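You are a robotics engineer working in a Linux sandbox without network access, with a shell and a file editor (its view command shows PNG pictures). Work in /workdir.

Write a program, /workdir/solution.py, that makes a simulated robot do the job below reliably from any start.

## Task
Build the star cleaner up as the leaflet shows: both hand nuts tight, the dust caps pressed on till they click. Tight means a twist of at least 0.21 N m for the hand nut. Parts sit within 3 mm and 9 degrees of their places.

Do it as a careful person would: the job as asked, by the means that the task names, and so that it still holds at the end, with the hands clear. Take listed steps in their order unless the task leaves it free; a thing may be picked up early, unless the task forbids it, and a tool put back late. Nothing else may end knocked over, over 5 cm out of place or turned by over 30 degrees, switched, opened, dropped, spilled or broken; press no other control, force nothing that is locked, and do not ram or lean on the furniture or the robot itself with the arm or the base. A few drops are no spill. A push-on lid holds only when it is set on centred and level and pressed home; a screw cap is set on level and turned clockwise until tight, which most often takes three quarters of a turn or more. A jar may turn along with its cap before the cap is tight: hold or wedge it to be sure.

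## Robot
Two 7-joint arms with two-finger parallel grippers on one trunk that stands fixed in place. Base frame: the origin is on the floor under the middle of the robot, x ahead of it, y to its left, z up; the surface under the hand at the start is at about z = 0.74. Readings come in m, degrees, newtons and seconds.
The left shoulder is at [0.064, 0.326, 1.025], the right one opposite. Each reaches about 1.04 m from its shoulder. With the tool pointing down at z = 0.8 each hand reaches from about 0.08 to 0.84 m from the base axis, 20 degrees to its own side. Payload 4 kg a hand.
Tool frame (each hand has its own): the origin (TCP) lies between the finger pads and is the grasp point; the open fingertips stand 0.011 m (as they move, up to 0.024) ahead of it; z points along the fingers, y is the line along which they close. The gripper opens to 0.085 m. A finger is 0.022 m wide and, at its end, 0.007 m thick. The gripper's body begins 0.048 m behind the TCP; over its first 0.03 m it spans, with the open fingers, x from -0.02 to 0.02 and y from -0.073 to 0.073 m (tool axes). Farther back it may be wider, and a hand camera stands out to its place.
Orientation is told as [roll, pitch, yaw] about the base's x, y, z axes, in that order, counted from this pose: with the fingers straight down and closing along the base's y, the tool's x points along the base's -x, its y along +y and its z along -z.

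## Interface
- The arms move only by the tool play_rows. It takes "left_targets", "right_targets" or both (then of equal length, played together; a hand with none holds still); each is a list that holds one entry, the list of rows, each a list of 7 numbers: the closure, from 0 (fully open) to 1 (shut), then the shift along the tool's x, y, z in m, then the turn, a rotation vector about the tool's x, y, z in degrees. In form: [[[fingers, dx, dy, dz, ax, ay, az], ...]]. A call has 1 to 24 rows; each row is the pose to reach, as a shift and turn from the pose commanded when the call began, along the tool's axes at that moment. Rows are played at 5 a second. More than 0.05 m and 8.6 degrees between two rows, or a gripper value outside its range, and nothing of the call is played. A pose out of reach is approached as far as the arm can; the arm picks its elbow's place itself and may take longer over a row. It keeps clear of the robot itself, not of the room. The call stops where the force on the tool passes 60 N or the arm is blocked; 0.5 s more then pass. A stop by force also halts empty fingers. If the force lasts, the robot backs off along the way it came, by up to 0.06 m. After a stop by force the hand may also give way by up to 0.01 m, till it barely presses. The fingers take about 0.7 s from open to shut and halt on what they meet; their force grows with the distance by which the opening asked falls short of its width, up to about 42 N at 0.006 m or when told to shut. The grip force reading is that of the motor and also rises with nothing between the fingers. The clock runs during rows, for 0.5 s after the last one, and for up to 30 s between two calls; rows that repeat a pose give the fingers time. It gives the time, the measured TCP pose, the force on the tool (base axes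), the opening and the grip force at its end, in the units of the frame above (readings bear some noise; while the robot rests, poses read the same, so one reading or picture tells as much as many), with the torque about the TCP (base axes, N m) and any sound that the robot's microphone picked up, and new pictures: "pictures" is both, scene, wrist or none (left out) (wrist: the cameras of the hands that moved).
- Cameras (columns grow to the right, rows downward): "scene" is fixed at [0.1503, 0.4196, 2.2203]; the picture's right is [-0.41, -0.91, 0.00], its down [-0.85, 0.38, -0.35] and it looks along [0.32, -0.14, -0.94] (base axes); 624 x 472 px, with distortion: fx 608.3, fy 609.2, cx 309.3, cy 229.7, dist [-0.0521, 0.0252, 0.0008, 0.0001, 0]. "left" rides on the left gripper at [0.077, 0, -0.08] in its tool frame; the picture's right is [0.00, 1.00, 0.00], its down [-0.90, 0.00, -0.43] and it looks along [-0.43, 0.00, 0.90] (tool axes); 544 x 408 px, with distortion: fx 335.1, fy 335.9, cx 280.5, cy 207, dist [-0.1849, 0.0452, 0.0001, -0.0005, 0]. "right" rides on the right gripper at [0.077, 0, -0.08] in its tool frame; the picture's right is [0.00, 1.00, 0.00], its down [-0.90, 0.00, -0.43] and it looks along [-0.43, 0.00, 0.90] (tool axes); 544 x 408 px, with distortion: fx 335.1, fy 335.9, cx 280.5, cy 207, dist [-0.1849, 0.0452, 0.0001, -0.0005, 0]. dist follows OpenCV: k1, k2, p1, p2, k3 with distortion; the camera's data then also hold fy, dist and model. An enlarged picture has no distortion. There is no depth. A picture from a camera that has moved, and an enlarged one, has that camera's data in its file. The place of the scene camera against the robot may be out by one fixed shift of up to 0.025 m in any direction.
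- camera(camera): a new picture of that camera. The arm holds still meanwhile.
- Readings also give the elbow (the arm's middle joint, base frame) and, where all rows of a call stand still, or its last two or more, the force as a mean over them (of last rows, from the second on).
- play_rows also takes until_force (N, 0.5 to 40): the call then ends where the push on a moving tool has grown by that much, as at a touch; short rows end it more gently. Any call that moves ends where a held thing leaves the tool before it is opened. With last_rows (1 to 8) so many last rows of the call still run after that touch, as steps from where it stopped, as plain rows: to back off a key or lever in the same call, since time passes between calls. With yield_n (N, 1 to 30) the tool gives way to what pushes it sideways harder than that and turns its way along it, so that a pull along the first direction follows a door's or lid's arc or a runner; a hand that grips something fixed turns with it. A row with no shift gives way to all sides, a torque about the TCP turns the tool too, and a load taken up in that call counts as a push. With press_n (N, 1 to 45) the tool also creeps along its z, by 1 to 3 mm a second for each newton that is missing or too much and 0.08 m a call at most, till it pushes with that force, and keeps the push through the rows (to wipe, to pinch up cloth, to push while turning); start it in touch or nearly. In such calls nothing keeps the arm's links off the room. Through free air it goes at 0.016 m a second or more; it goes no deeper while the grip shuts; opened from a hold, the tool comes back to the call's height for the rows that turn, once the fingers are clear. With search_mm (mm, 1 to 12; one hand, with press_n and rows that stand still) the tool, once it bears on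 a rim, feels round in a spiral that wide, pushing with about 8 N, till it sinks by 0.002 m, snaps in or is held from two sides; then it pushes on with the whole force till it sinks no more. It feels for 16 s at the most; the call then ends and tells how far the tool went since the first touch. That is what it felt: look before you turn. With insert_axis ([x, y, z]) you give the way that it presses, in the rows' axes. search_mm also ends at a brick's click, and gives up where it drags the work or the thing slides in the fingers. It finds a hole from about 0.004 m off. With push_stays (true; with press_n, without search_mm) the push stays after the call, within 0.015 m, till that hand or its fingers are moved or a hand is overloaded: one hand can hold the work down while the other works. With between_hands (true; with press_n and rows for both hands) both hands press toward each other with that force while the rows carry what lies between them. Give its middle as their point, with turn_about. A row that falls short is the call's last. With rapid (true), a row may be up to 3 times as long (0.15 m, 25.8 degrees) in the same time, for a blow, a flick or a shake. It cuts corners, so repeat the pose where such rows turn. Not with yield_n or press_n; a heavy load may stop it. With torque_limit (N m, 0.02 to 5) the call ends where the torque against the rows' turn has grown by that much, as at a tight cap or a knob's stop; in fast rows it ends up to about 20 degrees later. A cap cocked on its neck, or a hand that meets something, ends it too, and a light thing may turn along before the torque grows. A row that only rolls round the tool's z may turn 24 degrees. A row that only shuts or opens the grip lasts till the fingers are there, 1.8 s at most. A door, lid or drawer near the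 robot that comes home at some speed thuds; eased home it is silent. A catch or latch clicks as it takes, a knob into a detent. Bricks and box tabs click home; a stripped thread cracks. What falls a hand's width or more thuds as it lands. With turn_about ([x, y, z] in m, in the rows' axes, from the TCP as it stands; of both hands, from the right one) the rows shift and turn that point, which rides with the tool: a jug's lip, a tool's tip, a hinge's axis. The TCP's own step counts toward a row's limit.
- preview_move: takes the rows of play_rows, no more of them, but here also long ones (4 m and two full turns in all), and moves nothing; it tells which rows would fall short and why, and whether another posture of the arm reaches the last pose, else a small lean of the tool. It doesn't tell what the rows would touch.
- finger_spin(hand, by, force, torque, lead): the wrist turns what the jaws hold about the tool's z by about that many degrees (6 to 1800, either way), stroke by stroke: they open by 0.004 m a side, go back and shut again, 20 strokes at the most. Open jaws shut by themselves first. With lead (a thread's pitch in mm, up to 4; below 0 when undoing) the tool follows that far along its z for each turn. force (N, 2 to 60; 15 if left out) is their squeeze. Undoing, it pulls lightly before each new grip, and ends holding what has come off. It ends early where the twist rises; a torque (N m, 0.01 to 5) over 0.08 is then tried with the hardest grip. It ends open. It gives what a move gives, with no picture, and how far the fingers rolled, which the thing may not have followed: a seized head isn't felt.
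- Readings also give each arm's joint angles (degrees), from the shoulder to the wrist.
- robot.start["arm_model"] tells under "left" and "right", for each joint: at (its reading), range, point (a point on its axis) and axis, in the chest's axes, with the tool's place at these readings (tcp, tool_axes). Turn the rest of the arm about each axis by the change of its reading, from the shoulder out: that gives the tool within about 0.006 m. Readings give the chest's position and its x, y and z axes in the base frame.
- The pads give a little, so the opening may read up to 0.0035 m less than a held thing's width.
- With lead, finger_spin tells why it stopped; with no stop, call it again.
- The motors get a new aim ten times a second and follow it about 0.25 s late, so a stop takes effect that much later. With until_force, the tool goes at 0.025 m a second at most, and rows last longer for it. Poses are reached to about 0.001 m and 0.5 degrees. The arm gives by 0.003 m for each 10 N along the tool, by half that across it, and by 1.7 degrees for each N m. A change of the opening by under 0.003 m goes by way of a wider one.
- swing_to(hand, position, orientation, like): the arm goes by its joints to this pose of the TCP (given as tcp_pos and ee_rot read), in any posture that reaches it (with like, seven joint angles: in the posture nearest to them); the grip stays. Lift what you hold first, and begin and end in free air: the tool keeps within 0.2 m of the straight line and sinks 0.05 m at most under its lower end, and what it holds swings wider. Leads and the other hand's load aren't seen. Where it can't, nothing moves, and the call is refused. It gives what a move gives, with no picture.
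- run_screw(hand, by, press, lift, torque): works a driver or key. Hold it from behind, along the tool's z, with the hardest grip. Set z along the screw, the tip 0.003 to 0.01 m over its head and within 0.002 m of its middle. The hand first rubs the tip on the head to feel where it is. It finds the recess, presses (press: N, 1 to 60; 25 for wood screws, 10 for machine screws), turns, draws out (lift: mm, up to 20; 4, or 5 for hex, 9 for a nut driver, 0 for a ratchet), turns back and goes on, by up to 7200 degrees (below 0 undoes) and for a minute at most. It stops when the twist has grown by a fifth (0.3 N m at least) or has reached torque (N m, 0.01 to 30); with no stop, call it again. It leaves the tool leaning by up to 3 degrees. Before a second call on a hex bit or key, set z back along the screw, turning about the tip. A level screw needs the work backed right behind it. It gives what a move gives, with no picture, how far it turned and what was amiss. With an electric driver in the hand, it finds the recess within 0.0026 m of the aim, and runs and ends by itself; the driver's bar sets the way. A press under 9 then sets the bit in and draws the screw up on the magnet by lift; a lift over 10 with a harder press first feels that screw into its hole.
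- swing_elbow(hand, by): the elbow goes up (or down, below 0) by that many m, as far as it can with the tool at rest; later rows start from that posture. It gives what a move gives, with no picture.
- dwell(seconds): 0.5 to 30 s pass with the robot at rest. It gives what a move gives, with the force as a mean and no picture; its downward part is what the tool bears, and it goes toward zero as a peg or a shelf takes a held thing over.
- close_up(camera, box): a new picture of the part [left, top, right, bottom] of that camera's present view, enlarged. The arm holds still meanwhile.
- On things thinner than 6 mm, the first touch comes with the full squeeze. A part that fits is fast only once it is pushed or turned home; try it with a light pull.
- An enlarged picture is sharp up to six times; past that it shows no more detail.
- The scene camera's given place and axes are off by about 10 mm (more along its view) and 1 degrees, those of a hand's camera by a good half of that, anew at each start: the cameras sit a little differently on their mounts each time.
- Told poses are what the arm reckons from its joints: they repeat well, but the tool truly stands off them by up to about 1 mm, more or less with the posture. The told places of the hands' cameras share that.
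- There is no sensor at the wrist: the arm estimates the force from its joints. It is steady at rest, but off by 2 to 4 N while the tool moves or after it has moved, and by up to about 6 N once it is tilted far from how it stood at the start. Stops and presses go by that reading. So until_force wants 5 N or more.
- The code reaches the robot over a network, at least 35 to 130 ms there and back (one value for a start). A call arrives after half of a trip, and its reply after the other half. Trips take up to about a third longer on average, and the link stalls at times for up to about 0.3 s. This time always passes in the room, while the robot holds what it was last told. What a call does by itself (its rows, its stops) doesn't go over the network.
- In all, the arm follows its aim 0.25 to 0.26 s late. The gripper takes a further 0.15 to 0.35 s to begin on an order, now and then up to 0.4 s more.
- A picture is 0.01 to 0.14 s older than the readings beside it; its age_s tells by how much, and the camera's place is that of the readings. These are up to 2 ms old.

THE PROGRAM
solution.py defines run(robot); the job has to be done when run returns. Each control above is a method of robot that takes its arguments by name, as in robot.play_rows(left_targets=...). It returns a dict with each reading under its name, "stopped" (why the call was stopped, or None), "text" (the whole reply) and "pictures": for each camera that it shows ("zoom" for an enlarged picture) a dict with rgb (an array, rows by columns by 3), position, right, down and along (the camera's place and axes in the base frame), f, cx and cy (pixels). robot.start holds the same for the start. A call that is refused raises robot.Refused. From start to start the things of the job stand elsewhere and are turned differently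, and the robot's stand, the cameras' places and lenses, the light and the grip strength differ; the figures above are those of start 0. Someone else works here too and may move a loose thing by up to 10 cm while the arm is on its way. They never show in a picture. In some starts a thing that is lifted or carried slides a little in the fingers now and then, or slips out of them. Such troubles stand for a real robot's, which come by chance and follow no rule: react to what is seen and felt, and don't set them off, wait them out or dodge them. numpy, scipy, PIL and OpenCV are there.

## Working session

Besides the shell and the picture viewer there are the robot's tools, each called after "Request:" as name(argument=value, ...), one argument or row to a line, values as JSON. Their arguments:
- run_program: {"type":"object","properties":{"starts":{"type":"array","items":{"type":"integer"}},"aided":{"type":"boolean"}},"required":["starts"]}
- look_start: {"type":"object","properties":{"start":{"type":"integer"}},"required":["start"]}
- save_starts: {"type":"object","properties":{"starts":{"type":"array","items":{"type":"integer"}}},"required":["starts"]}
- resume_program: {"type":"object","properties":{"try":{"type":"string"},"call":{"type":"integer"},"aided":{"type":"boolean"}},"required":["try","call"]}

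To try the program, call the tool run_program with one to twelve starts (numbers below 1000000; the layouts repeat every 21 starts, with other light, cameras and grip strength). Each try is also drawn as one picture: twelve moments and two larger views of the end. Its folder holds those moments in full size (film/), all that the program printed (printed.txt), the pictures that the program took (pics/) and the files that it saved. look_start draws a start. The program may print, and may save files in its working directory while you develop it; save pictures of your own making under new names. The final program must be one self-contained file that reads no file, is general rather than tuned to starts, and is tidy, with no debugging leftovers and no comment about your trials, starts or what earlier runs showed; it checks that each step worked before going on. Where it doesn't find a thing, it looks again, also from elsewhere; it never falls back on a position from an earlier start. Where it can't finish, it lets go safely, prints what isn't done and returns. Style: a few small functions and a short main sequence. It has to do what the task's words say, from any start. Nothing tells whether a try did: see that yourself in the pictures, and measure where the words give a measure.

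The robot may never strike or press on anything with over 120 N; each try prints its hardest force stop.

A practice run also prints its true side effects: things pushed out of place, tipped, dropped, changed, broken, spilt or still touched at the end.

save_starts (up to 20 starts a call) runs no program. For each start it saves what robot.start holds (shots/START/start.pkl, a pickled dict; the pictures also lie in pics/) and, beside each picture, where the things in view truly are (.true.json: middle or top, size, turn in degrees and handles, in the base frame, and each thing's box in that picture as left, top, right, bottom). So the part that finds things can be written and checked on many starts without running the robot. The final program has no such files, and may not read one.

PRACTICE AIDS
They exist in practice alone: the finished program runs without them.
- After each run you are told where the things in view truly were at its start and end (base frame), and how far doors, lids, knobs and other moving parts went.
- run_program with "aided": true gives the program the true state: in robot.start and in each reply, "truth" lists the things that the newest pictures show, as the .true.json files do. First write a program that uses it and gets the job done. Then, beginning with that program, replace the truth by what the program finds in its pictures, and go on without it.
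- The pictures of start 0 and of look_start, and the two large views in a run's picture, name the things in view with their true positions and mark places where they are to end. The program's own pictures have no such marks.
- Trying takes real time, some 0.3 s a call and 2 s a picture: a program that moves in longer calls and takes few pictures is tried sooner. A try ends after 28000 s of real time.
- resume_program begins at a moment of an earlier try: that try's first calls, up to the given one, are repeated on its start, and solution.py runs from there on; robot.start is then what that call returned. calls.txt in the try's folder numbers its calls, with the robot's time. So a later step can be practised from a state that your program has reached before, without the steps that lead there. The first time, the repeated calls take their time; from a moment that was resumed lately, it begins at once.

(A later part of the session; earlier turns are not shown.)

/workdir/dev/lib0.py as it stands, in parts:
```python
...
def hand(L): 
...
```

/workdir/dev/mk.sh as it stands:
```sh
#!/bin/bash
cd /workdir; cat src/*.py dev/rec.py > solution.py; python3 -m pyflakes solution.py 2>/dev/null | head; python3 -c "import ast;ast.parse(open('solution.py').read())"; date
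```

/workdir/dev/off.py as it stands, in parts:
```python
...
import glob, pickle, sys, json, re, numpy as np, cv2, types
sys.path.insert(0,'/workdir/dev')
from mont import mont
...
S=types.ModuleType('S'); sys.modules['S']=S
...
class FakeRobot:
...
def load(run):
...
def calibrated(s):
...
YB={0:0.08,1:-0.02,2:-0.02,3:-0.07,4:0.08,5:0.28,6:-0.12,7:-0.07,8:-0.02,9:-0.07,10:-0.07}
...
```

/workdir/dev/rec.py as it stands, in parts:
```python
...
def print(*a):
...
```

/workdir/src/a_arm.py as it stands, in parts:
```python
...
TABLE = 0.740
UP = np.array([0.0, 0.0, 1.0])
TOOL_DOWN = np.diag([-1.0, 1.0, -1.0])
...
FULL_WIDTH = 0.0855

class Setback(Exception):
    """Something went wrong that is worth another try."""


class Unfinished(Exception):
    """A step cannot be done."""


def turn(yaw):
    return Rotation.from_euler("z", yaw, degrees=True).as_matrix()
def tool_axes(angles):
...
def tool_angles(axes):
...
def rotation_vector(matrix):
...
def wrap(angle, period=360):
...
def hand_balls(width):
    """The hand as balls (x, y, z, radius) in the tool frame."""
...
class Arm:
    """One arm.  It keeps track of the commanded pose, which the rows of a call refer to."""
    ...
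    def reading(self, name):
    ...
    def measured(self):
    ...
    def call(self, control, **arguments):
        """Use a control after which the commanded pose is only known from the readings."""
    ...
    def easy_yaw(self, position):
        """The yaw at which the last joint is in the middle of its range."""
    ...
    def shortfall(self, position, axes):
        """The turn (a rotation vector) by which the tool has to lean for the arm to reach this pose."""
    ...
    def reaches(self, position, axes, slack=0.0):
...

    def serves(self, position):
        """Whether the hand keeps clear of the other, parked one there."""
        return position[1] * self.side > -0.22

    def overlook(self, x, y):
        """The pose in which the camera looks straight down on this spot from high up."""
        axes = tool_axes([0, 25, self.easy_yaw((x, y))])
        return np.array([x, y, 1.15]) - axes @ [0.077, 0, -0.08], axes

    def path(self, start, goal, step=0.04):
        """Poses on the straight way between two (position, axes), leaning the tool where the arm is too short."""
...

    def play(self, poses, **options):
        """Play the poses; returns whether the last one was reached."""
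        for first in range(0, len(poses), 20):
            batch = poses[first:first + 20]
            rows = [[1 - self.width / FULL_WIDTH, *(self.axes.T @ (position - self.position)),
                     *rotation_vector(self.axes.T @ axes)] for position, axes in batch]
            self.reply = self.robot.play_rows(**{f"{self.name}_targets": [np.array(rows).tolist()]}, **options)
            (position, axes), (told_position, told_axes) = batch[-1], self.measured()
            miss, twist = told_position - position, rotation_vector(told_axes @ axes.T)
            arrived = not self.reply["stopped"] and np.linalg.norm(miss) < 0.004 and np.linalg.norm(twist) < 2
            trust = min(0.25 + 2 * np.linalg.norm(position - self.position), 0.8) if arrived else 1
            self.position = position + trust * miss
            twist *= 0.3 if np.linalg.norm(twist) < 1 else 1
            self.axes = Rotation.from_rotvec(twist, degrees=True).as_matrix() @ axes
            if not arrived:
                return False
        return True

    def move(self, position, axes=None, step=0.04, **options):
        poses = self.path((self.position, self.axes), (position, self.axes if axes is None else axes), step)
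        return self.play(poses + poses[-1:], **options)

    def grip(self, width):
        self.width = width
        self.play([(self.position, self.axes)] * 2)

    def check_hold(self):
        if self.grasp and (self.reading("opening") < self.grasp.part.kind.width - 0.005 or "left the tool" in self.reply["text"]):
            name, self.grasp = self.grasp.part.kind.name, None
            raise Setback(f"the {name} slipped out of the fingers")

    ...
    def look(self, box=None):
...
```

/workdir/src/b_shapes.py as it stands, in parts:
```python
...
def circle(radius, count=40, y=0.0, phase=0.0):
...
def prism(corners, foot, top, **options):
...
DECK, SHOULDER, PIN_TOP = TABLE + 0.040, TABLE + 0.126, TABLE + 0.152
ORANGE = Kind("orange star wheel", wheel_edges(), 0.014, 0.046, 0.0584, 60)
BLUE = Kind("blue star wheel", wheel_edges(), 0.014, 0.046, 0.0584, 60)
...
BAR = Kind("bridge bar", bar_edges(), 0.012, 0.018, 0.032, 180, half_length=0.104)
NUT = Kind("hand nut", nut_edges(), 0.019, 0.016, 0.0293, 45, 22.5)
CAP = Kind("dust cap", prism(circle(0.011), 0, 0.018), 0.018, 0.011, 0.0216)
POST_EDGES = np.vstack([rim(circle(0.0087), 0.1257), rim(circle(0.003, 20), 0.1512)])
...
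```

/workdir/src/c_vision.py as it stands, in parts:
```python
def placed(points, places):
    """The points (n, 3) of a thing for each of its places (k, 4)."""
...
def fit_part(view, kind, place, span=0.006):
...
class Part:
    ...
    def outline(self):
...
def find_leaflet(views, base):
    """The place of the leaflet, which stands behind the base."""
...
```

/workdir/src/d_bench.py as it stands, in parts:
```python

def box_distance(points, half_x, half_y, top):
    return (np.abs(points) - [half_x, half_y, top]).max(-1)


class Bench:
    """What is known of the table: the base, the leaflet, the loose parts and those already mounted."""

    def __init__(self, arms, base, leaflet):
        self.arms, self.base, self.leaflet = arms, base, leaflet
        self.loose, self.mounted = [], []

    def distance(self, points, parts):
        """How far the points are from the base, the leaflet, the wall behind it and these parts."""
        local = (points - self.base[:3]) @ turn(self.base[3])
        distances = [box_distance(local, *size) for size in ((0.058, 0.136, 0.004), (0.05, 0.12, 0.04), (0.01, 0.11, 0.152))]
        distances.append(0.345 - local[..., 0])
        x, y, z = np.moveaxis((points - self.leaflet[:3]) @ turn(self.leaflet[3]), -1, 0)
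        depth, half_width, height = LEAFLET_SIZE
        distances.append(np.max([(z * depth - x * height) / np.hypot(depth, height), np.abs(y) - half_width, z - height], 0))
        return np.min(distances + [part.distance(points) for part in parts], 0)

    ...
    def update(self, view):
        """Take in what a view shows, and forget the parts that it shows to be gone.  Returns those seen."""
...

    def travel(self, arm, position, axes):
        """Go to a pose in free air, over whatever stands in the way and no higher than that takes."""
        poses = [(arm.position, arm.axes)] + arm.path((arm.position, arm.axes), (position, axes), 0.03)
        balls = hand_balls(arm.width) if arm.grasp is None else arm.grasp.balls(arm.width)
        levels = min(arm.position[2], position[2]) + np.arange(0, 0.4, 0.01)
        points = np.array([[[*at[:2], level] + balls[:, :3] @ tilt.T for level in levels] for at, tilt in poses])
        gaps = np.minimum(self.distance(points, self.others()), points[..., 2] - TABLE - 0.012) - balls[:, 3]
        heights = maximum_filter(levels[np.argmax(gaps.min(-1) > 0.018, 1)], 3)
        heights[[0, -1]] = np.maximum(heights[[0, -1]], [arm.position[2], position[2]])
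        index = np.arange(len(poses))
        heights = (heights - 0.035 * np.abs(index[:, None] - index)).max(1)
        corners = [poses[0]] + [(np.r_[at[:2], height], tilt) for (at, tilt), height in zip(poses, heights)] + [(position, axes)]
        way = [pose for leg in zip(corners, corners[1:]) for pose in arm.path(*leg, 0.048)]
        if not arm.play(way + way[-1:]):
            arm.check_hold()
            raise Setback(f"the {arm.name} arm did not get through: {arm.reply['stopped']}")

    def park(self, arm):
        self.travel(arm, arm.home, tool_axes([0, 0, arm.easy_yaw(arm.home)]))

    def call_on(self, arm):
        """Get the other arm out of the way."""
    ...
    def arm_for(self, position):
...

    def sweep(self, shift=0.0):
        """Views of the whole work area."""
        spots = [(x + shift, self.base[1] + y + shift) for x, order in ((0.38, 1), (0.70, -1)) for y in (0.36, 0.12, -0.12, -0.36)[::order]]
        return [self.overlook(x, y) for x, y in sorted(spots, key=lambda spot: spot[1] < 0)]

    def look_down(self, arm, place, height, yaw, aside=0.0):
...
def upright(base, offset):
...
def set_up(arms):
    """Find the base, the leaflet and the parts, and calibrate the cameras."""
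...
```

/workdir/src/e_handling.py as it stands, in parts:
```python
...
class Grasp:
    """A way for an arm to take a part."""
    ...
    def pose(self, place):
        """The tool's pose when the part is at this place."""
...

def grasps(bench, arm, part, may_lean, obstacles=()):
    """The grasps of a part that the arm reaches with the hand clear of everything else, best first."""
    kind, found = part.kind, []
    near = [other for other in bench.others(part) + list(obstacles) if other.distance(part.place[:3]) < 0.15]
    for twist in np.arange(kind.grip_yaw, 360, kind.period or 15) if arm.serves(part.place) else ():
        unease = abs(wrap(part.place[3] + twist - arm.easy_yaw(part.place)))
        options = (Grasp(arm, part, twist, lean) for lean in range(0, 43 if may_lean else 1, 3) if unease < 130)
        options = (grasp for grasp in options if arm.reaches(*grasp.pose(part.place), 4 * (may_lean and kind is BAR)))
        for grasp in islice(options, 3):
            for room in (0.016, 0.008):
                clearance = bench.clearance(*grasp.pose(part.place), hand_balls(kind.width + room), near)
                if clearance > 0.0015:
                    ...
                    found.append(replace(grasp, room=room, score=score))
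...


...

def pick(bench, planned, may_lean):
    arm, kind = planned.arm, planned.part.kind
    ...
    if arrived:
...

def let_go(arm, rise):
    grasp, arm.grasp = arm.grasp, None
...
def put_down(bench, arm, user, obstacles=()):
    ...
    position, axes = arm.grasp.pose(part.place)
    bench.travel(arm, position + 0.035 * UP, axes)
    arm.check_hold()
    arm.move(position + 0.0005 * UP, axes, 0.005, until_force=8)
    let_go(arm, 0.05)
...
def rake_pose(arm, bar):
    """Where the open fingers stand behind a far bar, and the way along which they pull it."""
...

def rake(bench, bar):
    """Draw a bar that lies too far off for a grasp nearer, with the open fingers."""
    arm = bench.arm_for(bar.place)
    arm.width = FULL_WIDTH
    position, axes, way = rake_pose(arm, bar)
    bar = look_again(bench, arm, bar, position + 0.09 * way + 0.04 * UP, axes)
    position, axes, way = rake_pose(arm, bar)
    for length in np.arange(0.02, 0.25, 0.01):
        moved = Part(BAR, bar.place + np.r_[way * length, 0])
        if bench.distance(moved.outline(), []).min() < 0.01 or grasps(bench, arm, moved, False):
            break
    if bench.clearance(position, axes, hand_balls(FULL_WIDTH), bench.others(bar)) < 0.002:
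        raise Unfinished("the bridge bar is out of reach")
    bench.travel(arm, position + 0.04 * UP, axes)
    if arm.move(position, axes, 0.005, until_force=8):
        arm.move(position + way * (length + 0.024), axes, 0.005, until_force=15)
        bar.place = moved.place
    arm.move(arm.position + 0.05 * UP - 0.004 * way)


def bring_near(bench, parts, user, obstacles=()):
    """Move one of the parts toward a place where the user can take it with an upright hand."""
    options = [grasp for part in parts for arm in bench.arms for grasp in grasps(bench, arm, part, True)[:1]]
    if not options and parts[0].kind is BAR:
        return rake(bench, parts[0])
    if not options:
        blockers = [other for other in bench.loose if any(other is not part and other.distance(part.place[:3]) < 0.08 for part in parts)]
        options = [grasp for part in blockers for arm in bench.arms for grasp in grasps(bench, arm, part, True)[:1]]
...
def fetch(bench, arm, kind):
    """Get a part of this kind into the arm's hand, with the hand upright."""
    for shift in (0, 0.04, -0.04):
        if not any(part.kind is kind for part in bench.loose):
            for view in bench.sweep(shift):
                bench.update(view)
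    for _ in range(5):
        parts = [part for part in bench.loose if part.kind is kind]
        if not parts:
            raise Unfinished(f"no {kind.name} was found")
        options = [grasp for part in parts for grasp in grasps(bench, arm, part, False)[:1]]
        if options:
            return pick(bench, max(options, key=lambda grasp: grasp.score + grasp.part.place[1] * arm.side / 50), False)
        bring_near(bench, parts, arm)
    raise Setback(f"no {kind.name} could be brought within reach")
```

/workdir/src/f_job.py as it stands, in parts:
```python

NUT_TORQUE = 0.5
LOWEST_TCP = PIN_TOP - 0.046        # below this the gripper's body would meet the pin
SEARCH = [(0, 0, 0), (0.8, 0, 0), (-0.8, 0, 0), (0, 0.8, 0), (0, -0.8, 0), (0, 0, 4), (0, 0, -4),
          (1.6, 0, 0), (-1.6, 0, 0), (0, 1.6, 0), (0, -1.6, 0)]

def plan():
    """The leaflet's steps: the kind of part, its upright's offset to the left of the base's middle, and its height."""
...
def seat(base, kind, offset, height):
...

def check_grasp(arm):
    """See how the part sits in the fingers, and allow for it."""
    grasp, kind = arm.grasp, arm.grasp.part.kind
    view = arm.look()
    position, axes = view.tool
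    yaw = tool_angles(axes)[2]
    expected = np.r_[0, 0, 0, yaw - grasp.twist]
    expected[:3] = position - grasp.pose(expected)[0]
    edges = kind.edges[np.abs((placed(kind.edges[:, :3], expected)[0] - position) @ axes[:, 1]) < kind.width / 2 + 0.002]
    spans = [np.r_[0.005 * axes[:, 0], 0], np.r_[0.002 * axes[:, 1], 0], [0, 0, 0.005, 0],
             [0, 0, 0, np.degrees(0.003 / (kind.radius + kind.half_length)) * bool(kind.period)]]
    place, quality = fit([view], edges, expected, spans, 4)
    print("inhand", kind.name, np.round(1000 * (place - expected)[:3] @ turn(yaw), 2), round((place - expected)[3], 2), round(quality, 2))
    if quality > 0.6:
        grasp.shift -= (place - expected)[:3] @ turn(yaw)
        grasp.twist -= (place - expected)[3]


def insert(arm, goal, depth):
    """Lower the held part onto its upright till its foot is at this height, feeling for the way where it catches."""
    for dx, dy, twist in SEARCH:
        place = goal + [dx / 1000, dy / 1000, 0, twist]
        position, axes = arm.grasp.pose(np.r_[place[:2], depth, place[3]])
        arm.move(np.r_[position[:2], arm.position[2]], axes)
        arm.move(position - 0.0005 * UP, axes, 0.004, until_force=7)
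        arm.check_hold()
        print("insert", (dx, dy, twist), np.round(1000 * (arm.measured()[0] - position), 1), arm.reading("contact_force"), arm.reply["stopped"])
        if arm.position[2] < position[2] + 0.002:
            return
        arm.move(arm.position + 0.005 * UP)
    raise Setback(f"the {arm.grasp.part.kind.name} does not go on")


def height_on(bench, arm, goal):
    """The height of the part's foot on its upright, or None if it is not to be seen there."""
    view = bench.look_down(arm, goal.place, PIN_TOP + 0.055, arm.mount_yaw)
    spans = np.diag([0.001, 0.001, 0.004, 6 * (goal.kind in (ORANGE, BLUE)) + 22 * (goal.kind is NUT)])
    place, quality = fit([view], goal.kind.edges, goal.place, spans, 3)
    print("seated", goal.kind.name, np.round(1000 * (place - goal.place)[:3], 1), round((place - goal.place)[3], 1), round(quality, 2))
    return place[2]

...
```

```bash
cd /workdir; cat > dev/sub.py <<'E'
def sub(p,a,b):
    p='/workdir/src/'+p; s=open(p).read(); assert s.count(a)==1,(p,s.count(a),a); open(p,'w').write(s.replace(a,b))
def cut(p,a,b,new):
    """replace from the text a up to (not including) the text b"""
    p='/workdir/src/'+p; s=open(p).read(); i=s.index(a); j=s.index(b,i+1) if b else len(s); open(p,'w').write(s[:i]+new+s[j:])
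E
python3 - <<'E'
import sys; sys.path.insert(0,'/workdir/dev')
from sub import *
sub('b_shapes.py','prism(circle(0.011), 0, 0.018)','prism(circle(0.0107), 0.003, 0.018)')
cut('a_arm.py','    def play(self','    def grip(self','''    def play(self, poses, **options):
        """Play the poses; returns whether the last one was reached."""
        for first in range(0, len(poses), 20):
            batch = poses[first:first + 20]
            rows = [[1 - self.width / FULL_WIDTH, *(self.axes.T @ (position - self.position)),
                     *rotation_vector(self.axes.T @ axes)] for position, axes in batch + batch[-1:]]
            self.reply = self.robot.play_rows(**{f"{self.name}_targets": [np.array(rows).tolist()]}, **options)
            (position, axes), (told_position, told_axes) = batch[-1], self.measured()
            miss, twist = told_position - position, rotation_vector(told_axes @ axes.T)
            arrived = not self.reply["stopped"] and np.linalg.norm(miss) < 0.004 and np.linalg.norm(twist) < 2
            if arrived:
                miss *= min(0.25 + 2 * np.linalg.norm(position - self.position), 0.8)
            elif options and not self.reply["stopped"]:     # it only gave way to what it presses on
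                miss *= 0
            twist *= 0.3 if np.linalg.norm(twist) < 1 else 1
            self.position, self.axes = position + miss, Rotation.from_rotvec(twist, degrees=True).as_matrix() @ axes
            if not arrived:
                return False
        return True

    def move(self, position, axes=None, step=0.04, **options):
        return self.play(self.path((self.position, self.axes), (position, self.axes if axes is None else axes), step), **options)

''')
sub('a_arm.py','self.play([(self.position, self.axes)] * 2)','self.play([(self.position, self.axes)])')
cut('a_arm.py','    def serves(self','    def overlook','''    def serves(self, position, margin=0.0):
        """Whether the hand keeps clear of the other, parked one there."""
        return position[1] * self.side > margin - 0.22

''')
cut('d_bench.py','    def travel(self','    def park','''    def route(self, arm, position, axes):
        """Poses that lead over whatever stands in the way, and no higher than that takes."""
        poses = [(arm.position, arm.axes)] + arm.path((arm.position, arm.axes), (position, axes), 0.03)
        balls = hand_balls(arm.width) if arm.grasp is None else arm.grasp.balls(arm.width)
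        levels = min(arm.position[2], position[2]) + np.arange(0, 0.4, 0.01)
        points = np.array([[[*at[:2], level] + balls[:, :3] @ tilt.T for level in levels] for at, tilt in poses])
        gaps = np.minimum(self.distance(points, self.others()), points[..., 2] - TABLE - 0.012) - balls[:, 3]
        heights = maximum_filter(levels[np.argmax(gaps.min(-1) > 0.018, 1)], 3)
        heights[[0, -1]] = np.maximum(heights[[0, -1]], [arm.position[2], position[2]])
        index = np.arange(len(poses))
        heights = (heights - 0.035 * np.abs(index[:, None] - index)).max(1)
        corners = [poses[0]] + [(np.r_[at[:2], height], tilt) for (at, tilt), height in zip(poses, heights)] + [(position, axes)]
        return [pose for leg in zip(corners, corners[1:]) for pose in arm.path(*leg, 0.048)]

    def travel(self, arm, position, axes):
        for _ in range(3):
            arrived = arm.play(self.route(arm, position, axes))
            arm.check_hold()
            if arrived:
                return
            if arm.reply["stopped"]:
                break
        raise Setback(f"the {arm.name} arm did not get through")

''')
cut('e_handling.py','def grasps(','def pick(','''def grasps(bench, arm, part, any_way=False, obstacles=()):
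    """The grasps of a part that the arm reaches with the hand clear of everything else, best first.

    Unless any way will do, they are those with an upright hand, with which the part can be mounted.
    """
    kind, found = part.kind, []
    near = [other for other in bench.others(part) + list(obstacles) if other.distance(part.place[:3]) < 0.15]
    twists = np.arange(kind.grip_yaw, 360, 15 if not kind.period or (any_way and kind is NUT) else kind.period)
    for twist in twists if arm.serves(part.place) else ():
        unease = abs(wrap(part.place[3] + twist - arm.easy_yaw(part.place)))
        options = (Grasp(arm, part, twist, lean) for lean in range(0, 43 if any_way else 1, 3) if unease < 130)
        options = (grasp for grasp in options if arm.reaches(*grasp.pose(part.place), 4 * (any_way and kind is BAR)))
        for option in islice(options, 2):
            for room, rise in ((0.016, 0), (0.009, 0), (0.009, 0.004 * any_way)):
                grasp = replace(option, room=room, shift=rise * UP)
                clearance = bench.clearance(*grasp.pose(part.place), hand_balls(kind.width + room), near)
                grasp.score = min(clearance, 0.012) + room / 2 - rise / 4 - grasp.lean / 4000 - unease / 40000
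                found += [grasp] * int(clearance > 0.0015)
    return sorted(found, key=lambda grasp: -grasp.score)


def look_again(bench, arm, part, position, axes):
    """Look at a part from above this pose of the hand; returns it as it lies now."""
    bench.call_on(arm)
    bench.travel(arm, position + 0.08 * UP, axes)
    view = arm.look()
    for fresh in bench.update(view):
        if fresh.kind is part.kind and np.linalg.norm(fresh.place[:2] - part.place[:2]) < 0.02:
            fresh.place = fit_part(view, fresh.kind, fresh.place, 0.002)[0]
            return fresh
    bench.loose = [other for other in bench.loose if other is not part]
    raise Setback(f"the {part.kind.name} is not where it was", part.place)


''')
cut('e_handling.py','def pick(','def let_go','''def pick(bench, planned, any_way=False):
    arm, kind = planned.arm, planned.part.kind
    arm.width = kind.width + planned.room
    part = look_again(bench, arm, planned.part, *planned.pose(planned.part.place))
    options = grasps(bench, arm, part, any_way)
    if not options:
        raise Setback(f"there is no room to take the {kind.name}")
    yaw = planned.part.place[3] + planned.twist
    grasp = max(options, key=lambda option: option.score - abs(wrap(part.place[3] + option.twist - yaw)) / 20000)
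    position, axes = grasp.pose(part.place)
    arm.width = kind.width + grasp.room
    bench.travel(arm, position + 0.04 * UP, axes)
    arrived = arm.move(position, axes, 0.005, until_force=8)
    if arrived:
        arm.grip(0)
    if not arrived or not -0.003 < arm.reading("opening") - kind.width < (0.012 if any_way else 0.003):
        arm.grip(kind.width + grasp.room)
        arm.move(position + 0.05 * UP, axes)
        raise Setback(f"the fingers did not close on the {kind.name}", part.place)
    bench.loose.remove(part)
    arm.grasp = grasp
    arm.move(position + 0.035 * UP, axes, 0.012)
    arm.check_hold()
    return grasp


def free_place(bench, grasp, user, obstacles=()):
    """The nearest free place where the held part can be set down, and be taken again by the user with an upright hand."""
    arm, kind = grasp.arm, grasp.part.kind
    spots = [np.array([x, y, TABLE]) for x in np.arange(0.32, 0.8, 0.02) for y in bench.base[1] + np.arange(-0.46, 0.47, 0.02)]
    spots = [spot for spot in spots if arm.serves(spot) and user.serves(spot, 0.03) and user.reaches(spot + 0.15 * UP, TOOL_DOWN)]
    spots = np.array(sorted(spots, key=lambda spot: np.linalg.norm(spot - arm.position)))
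    others = bench.others() + list(obstacles)
    for room in (0.035, 0.02, 0.01):
        for spot in spots[bench.distance(spots, others) > kind.radius + room]:
            for yaw in arm.easy_yaw(spot) - grasp.twist + np.array([0, 30, -30, 60, -60, 90]):
                part = Part(kind, np.r_[spot, yaw])
                position, axes = grasp.pose(part.place)
                if (arm.reaches(position + 0.04 * UP, axes) and part.outline()[:, 0].min() > 0.27
                        and bench.distance(part.outline(), others).min() > room
                        and bench.clearance(position, axes, hand_balls(kind.width + grasp.room), others) > 0.008
                        and any(again.score > 0.012 for again in grasps(bench, user, part, False, obstacles))):
                    return part
    raise Unfinished(f"there is no free place for the {kind.name}")


''')
sub('e_handling.py','''    bench.travel(arm, position + 0.035 * UP, axes)
    arm.check_hold()
''','''    bench.travel(arm, position + 0.035 * UP, axes)
''')
cut('e_handling.py','def rake(','def bring_near','''def rake(bench, bar):
    """Draw a bar that lies too far off for a grasp nearer, with the open fingers."""
    arm = bench.arm_for(bar.place)
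    arm.width = FULL_WIDTH
    position, axes, way = rake_pose(arm, bar)
    bar = look_again(bench, arm, bar, position + 0.09 * way + 0.04 * UP, axes)
    position, axes, way = rake_pose(arm, bar)
    pulls = []
    for slant in (0, 10, -10, 20, -20, 30, -30):
        for length in np.arange(0.02, 0.25, 0.01):
            moved = Part(BAR, bar.place + np.r_[turn(slant) @ way * length, 0])
            if bench.distance(moved.outline(), []).min() < min(0.008, bench.distance(bar.outline(), []).min()):
                break
            pulls.append((np.linalg.norm(arm.shortfall(moved.place[:3] + 0.1 * UP, TOOL_DOWN)) + 10 * length + abs(slant) / 10, moved))
    if not pulls or bench.clearance(position, axes, hand_balls(FULL_WIDTH), bench.others(bar)) < 0.002:
        raise Unfinished("the bridge bar is out of reach")
    moved = min(pulls, key=lambda pull: pull[0])[1]
    bench.travel(arm, position + 0.04 * UP, axes)
    if arm.move(position, axes, 0.005, until_force=8):
        arm.move(position + 0.018 * way, axes, 0.005, until_force=15)
        arm.move(arm.position + (moved.place - bar.place)[:3], axes, 0.005, until_force=15)
    arm.move(arm.position + 0.05 * UP - 0.004 * way)
    bench.loose.remove(bar)
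    bench.look_for(moved.place)


''')
sub('e_handling.py','''    for shift in (0, 0.04, -0.04):
        if not any(part.kind is kind for part in bench.loose):
            for view in bench.sweep(shift):
                bench.update(view)
    for _ in range(5):
        parts = [part for part in bench.loose if part.kind is kind]
        if not parts:
            raise Unfinished(f"no {kind.name} was found")
        options = [grasp for part in parts for grasp in grasps(bench, arm, part, False)[:1]]
        if options:
            return pick(bench, max(options, key=lambda grasp: grasp.score + grasp.part.place[1] * arm.side / 50), False)
''','''    for _ in range(5):
        for shift in (0, 0.04, -0.04):
            if not any(part.kind is kind for part in bench.loose):
                for view in bench.sweep(shift):
                    bench.update(view)
        parts = [part for part in bench.loose if part.kind is kind]
        if not parts:
            raise Unfinished(f"no {kind.name} was found")
        options = [grasp for part in parts for grasp in grasps(bench, arm, part)[:1]]
        if options:
            return pick(bench, max(options, key=lambda grasp: grasp.score + grasp.part.place[1] * arm.side / 50))
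''')
sub('d_bench.py','''    def sweep(self''','''    def look_for(self, position):
        self.update(self.overlook(np.clip(position[0] - 0.03, 0.38, 0.72), position[1]))

    def sweep(self''')
cut('a_arm.py','class Setback','class Unfinished','''class Setback(Exception):
    """Something went wrong that is worth another try; near is where a part may have got to."""

    def __init__(self, what, near=None):
        super().__init__(what)
        self.near = near


''')
sub('a_arm.py','slipped out of the fingers")','slipped out of the fingers", self.position)')
cut('f_job.py','SEARCH =','def plan','''SEARCH = [(0, 0, 0), (0, 0, 0), (0, 1.2, 0), (0, -1.2, 0), (1, 0, 0), (-1, 0, 0), (0, 0, 4), (0, 0, -4),
          (0, 2.4, 0), (0, -2.4, 0), (2, 0, 0), (-2, 0, 0)]         # x and y in mm, and yaw


''')
cut('f_job.py','def check_grasp','','''def check_grasp(arm):
    """See how the part sits in the fingers, and allow for it."""
    grasp, kind = arm.grasp, arm.grasp.part.kind
    view = arm.look()
    position, axes = view.tool
    yaw = tool_angles(axes)[2]
    expected = np.r_[0, 0, 0, yaw - grasp.twist]
    expected[:3] = position - grasp.pose(expected)[0]
    edges = kind.edges[np.abs((placed(kind.edges[:, :3], expected)[0] - position) @ axes[:, 1]) < kind.width / 2 + 0.002]
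    spans = [np.r_[0.005 * axes[:, 0], 0], np.r_[0.002 * axes[:, 1], 0], [0, 0, 0.006, 0],
             [0, 0, 0, np.degrees(0.003 / (kind.radius + kind.half_length)) * bool(kind.period)]]
    place, quality = fit([view], edges, expected - [0, 0, 0.002, 0], spans, 4)
    print("inhand", kind.name, np.round(1000 * (place - expected)[:3] @ turn(yaw), 2), round((place - expected)[3], 2), round(quality, 2))
    if quality < 0.6:
        raise Setback(f"the {kind.name} sits askew in the fingers")
    grasp.shift -= (place - expected)[:3] @ turn(yaw)
    grasp.twist -= (place - expected)[3]


def insert(arm, place):
    """Lower the held part over its upright to this place, feeling for the way where it catches."""
    for dx, dy, twist in SEARCH:
        position, axes = arm.grasp.pose(place + [dx / 1000, dy / 1000, 0, twist])
        arm.move(np.r_[position[:2], arm.position[2]], axes)
        arm.move(position, axes, 0.004, until_force=9)
        arm.check_hold()
        miss = arm.measured()[0] - position
        print("insert", (dx, dy, twist), np.round(1000 * miss, 1), arm.reading("contact_force"), bool(arm.reply["stopped"]))
        if miss[2] < 0.0045:
            return
        if not (dx or dy or twist):         # the chamfers push the hand the right way
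            place = place + np.r_[miss[:2], 0, 0]
        arm.move(arm.position + 0.004 * UP)
    raise Setback(f"the {arm.grasp.part.kind.name} does not go on")


def find_seated(bench, arm, goal):
    """The part's place if it is seen to sit where it belongs, else None."""
    spans = np.diag([0.001, 0.001, 0.004, {ORANGE: 6, BLUE: 6, NUT: 22}.get(goal.kind, 0)])
    for aside in (0, 0.03):
        view = bench.look_down(arm, goal.place, PIN_TOP + 0.055, arm.mount_yaw, aside)
        place, quality = fit([view], goal.kind.edges, goal.place, spans)
        print("seated", goal.kind.name, np.round(1000 * (place - goal.place)[:3], 1), round((place - goal.place)[3], 1), round(quality, 2))
        if quality > 0.65 and abs(place[2] - goal.place[2]) < 0.003:
            return place


def holds_twist(bench, arm, goal):
    """Whether the nut is down on the bar and stands a firm twist."""
    place = find_seated(bench, arm, goal)
    if place is None:
        return False
    grasp = Grasp(arm, goal, arm.mount_yaw - place[3] + wrap(place[3] + NUT.grip_yaw - arm.mount_yaw, NUT.period), shift=0.002 * UP)
    position, axes = grasp.pose(np.r_[goal.place[:3], place[3]])
    arm.move(position, axes, 0.005, until_force=8)
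    arm.grip(0)
    arm.play([(arm.position, turn(-angle) @ arm.axes) for angle in np.arange(1, 21)], torque_limit=NUT_TORQUE)
    print("twist", arm.reading("torque"), arm.reading("opening"), round(tool_angles(axes)[2] - arm.reading("ee_rot")[2], 1), arm.reply["stopped"])
    tight = bool(arm.reply["stopped"])
    arm.grip(NUT.width + 0.014)
    return tight


def tighten(bench, arm, goal):
    """Run the held nut, which rests on its stud, down till it is tight."""
    arm.grasp, foot = None, goal.place[2] + 0.0075
    for _ in range(8):
        text = arm.call("finger_spin", hand=arm.name, by=1080, lead=1000 * PITCH, torque=NUT_TORQUE)
        arm.width = arm.reading("opening")
        print("spin", [line for line in text.split("\\n") if not line.startswith(("left", "right", "chest"))], arm.position, arm.reading("ee_rot"))
        foot = max(goal.place[2], foot - float(re.search(r"rolled: (\\S+)", text)[1]) / 360 * PITCH)
        if "twist" in text and holds_twist(bench, arm, goal):
            return
        position = Grasp(arm, goal, 0).pose(np.r_[goal.place[:2], foot + 0.002, 0])[0]
        arm.move(position, tool_axes([0, 0, tool_angles(arm.axes)[2]]), 0.005, until_force=8)
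    raise Unfinished("a hand nut does not get tight")


def press_home(arm, place):
    """Press the held cap on till it clicks."""
    for force in (7, 9, 12, 16, 22):
        print("press", force, np.round(1000 * (arm.measured()[0] - arm.grasp.pose(place)[0]), 1), [line[:40] for line in arm.reply["text"].split("\\n") if not line.startswith(("left", "right", "chest"))])
        if "snap" in arm.reply["text"]:
            return
        arm.move(np.r_[arm.position[:2], arm.grasp.pose(place)[0][2] - 0.008], step=0.003, until_force=force)
        arm.check_hold()
    if "snap" not in arm.reply["text"]:
        raise Setback("the dust cap did not click")


def mount(bench, arm, goal):
    kind, grasp = goal.kind, fetch(bench, arm, goal.kind)
    place = np.r_[goal.place[:3], arm.mount_yaw - grasp.twist]
    if kind in (ORANGE, BLUE, BAR):
        place[3] += wrap(goal.place[3] - place[3], kind.period)
    bench.travel(arm, *grasp.pose(np.r_[place[:2], PIN_TOP + 0.012, place[3]]))
    check_grasp(arm)
    short = max({NUT: 0.006, CAP: 0.003}.get(kind, 0), LOWEST_TCP - grasp.pose(place)[0][2])
    insert(arm, place + [0, 0, short, 0])
    if kind is NUT:
        tighten(bench, arm, goal)
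    else:
        if kind is CAP:
            press_home(arm, place)
        let_go(arm, PIN_TOP + 0.04 - arm.position[2])
    if find_seated(bench, arm, goal) is None:
        raise Setback(f"the {kind.name} is not seen in its place", goal.place)


def make_room(bench, steps):
    """Move the parts away that the finished work would shut in."""
    finished = [seat(bench.base, *step) for step in steps]
    for part in list(bench.loose):
        if not any(grasp.score > 0.008 for arm in bench.arms for grasp in grasps(bench, arm, part, True, finished)):
            if bench.distance(part.place[:3], []) < 0.1 and part.kind is not BAR:
                bring_near(bench, [part], bench.arms[int(bench.base[1] < 0)], finished)
                return make_room(bench, steps)


def persist(bench, action, *arguments):
    """Try an action till it works.  After a setback, empty the hands and look where things have got to."""
    near = None
    for _ in range(8):
        try:
            for arm in bench.arms:
                if arm.grasp:
                    put_down(bench, arm, arm)
            if near is not None:
                bench.look_for(near)
            return action(bench, *arguments)
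        except Setback as setback:
            print(f"Setback: {setback}.")
            near, last = setback.near, setback
    raise Unfinished(last)


def run(robot):
    arms = [Arm(robot, "left", 1), Arm(robot, "right", -1)]
    bench = set_up(arms)
    steps = plan()
    persist(bench, make_room, steps)
    for step in steps:
        arm = arms[int(upright(bench.base, step[1])[1] < 0)]
        goal = seat(arm.base, *step)
        persist(bench, mount, arm, goal)
        bench.mounted.append(goal)
    for arm in arms:
        bench.park(arm)
''')
sub('f_job.py','NUT_TORQUE = 0.5\n','NUT_TORQUE = 0.5\nPITCH = 0.00125\n')
E
cat > dev/plan_test.py <<'E'
import sys,time; sys.path.insert(0,'dev')
from off import *
def bench_of(s):
    arms,V=calibrated(s); A=[arms['left'],arms['right']]
    vs=sorted([v for v in V if v.tool[0][2]>1 and v.tool[0][0]>0.6],key=lambda v:abs(v.tool[0][1]-YB[s]))
    base=np.array([0.6745,YB[s],0.74,0]); b=S.Bench(A,base,S.find_leaflet(vs[:2],base))
    for v in V:
        if v.tool[0][2]>1: b.update(v)
    return b
import os
B={}
if os.path.exists('dev/benches.pkl'): B=pickle.load(open('dev/benches.pkl','rb'))
else:
    for s in range(11):
        b=bench_of(s); B[s]=(b.base,b.leaflet,[(p.kind.name,p.place) for p in b.loose])
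    pickle.dump(B,open('dev/benches.pkl','wb'))
K={k.name:k for k in (S.ORANGE,S.BLUE,S.RING,S.BAR,S.NUT,S.CAP)}
def make(s):
    r=FakeRobot(); b=S.Bench([S.Arm(r,'left',1),S.Arm(r,'right',-1)],*B[s][:2]); b.loose=[S.Part(K[n],p.copy()) for n,p in B[s][2]]; return b
if __name__=='__main__':
  for s in range(11):
    b=make(s); fin=[S.seat(b.base,*st) for st in S.plan()]; out=[]; t=time.time()
    for p in b.loose:
        best=lambda o:max([g for a in b.arms for g in S.grasps(b,a,p,True,o)],key=lambda g:g.score,default=None)
        g,f=best(()),best(fin)
        if f is None or f.score<0.012: out.append('%s(%.3f,%.3f) now %s fin %s'%(p.kind.name,*p.place[:2],g and '%.4f/l%d/r%.0f/z%.0f'%(g.score,g.lean,g.room*1e3,g.shift[2]*1e3),f and '%.4f'%f.score))
    print(s,len(b.loose),round(time.time()-t,1),out)
E
python3 dev/plan_test.py
```

```text
0 17 0.8 ['hand nut(0.748,0.023) now None fin None']
1 16 0.8 ['spacer ring(0.787,-0.046) now 0.0168/l12/r16/z0 fin 0.0111']
2 17 0.7 ['spacer ring(0.782,0.023) now 0.0168/l12/r16/z0 fin 0.0069']
3 16 0.8 ['spacer ring(0.775,-0.081) now 0.0184/l6/r16/z0 fin None', 'hand nut(0.593,-0.065) now 0.0048/l0/r9/z4 fin None']
4 17 0.7 []
5 17 0.7 ['dust cap(0.749,0.208) now 0.0127/l0/r16/z0 fin None', 'spacer ring(0.766,0.311) now 0.0200/l0/r16/z0 fin None']
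6 17 0.6 ['spacer ring(0.773,-0.105) now 0.0184/l6/r16/z0 fin None']
7 17 0.8 ['spacer ring(0.771,-0.020) now 0.0171/l9/r16/z0 fin None', 'spacer ring(0.584,-0.116) now 0.0169/l0/r16/z0 fin None']
8 17 0.8 []
9 17 0.8 ['bridge bar(0.901,0.286) now None fin None', 'spacer ring(0.771,0.001) now 0.0089/l12/r16/z0 fin -0.0010', 'dust cap(0.749,-0.128) now 0.0125/l0/r16/z0 fin None']
10 17 0.7 ['spacer ring(0.571,-0.070) now 0.0184/l3/r16/z0 fin 0.0089', 'hand nut(0.830,-0.282) now 0.0097/l12/r16/z0 fin 0.0097']
```

```bash
cd /workdir; python3 - <<'E'
import sys; sys.path.insert(0,'/workdir/dev')
from sub import *
cut('d_bench.py','def box_distance','class Bench','')
cut('d_bench.py','        local = (points - self.base[:3])','        x, y, z = np.moveaxis((points - self.leaflet','''        x, y, z = np.moveaxis((points - self.base[:3]) @ turn(self.base[3]), -1, 0)
        distances = [np.max([np.abs(x) - half_x, np.abs(y) - half_y, z - top], 0)
                     for half_x, half_y, top in ((0.058, 0.136, 0.004), (0.05, 0.12, 0.04))]
        distances += [np.maximum(np.hypot(x, np.abs(y) - offset) - 0.009, z + TABLE - PIN_TOP) for offset in (SHAFT, POST)]
        distances.append(0.345 - x)
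''')
cut('e_handling.py','            for room, rise in','    return sorted(found','''            for room, shift in [(0.016, 0 * UP)] + [(0.009, np.array(shift)) for shift in shifts]:
                grasp = replace(option, room=room, shift=shift)
                clearance = bench.clearance(*grasp.pose(part.place), hand_balls(kind.width + room), near)
                grasp.score = min(clearance, 0.012) + room / 2 - np.linalg.norm(shift) / 4 - grasp.lean / 4000 - unease / 40000
                found += [grasp] * int(clearance > 0.0015)
''')
sub('e_handling.py','''    for twist in twists if''','''    shifts = [(0.0, 0.0, 0.0)] + [(x, 0, 0.004) for x in ((0,) if kind in (ORANGE, BLUE) else (0, 0.006, -0.006)) if any_way]
    for twist in twists if''')
E
python3 dev/plan_test.py; dev/mk.sh
```

```text
0 17 1.2 ['hand nut(0.748,0.023) now 0.0087/l6/r9/z4 fin None']
1 16 1.1 ['spacer ring(0.787,-0.046) now 0.0168/l12/r16/z0 fin 0.0111']
2 17 1.0 ['spacer ring(0.782,0.023) now 0.0168/l12/r16/z0 fin 0.0069']
3 16 1.2 ['spacer ring(0.775,-0.081) now 0.0184/l6/r16/z0 fin None', 'hand nut(0.593,-0.065) now 0.0076/l0/r9/z4 fin None']
4 17 1.0 []
5 17 1.0 ['dust cap(0.749,0.208) now 0.0144/l0/r9/z4 fin None', 'spacer ring(0.766,0.311) now 0.0200/l0/r16/z0 fin 0.0063']
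6 17 0.9 ['spacer ring(0.773,-0.105) now 0.0184/l6/r16/z0 fin None']
7 17 1.1 ['spacer ring(0.771,-0.020) now 0.0175/l9/r16/z0 fin None', 'spacer ring(0.584,-0.116) now 0.0169/l0/r16/z0 fin 0.0066']
8 17 1.2 []
9 17 1.1 ['bridge bar(0.901,0.286) now None fin None', 'spacer ring(0.771,0.001) now 0.0159/l12/r16/z0 fin 0.0011', 'dust cap(0.749,-0.128) now 0.0142/l0/r9/z4 fin None']
10 17 1.0 ['spacer ring(0.571,-0.070) now 0.0193/l0/r16/z0 fin 0.0093', 'hand nut(0.830,-0.282) now 0.0097/l12/r16/z0 fin 0.0097']
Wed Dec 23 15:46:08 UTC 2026
```

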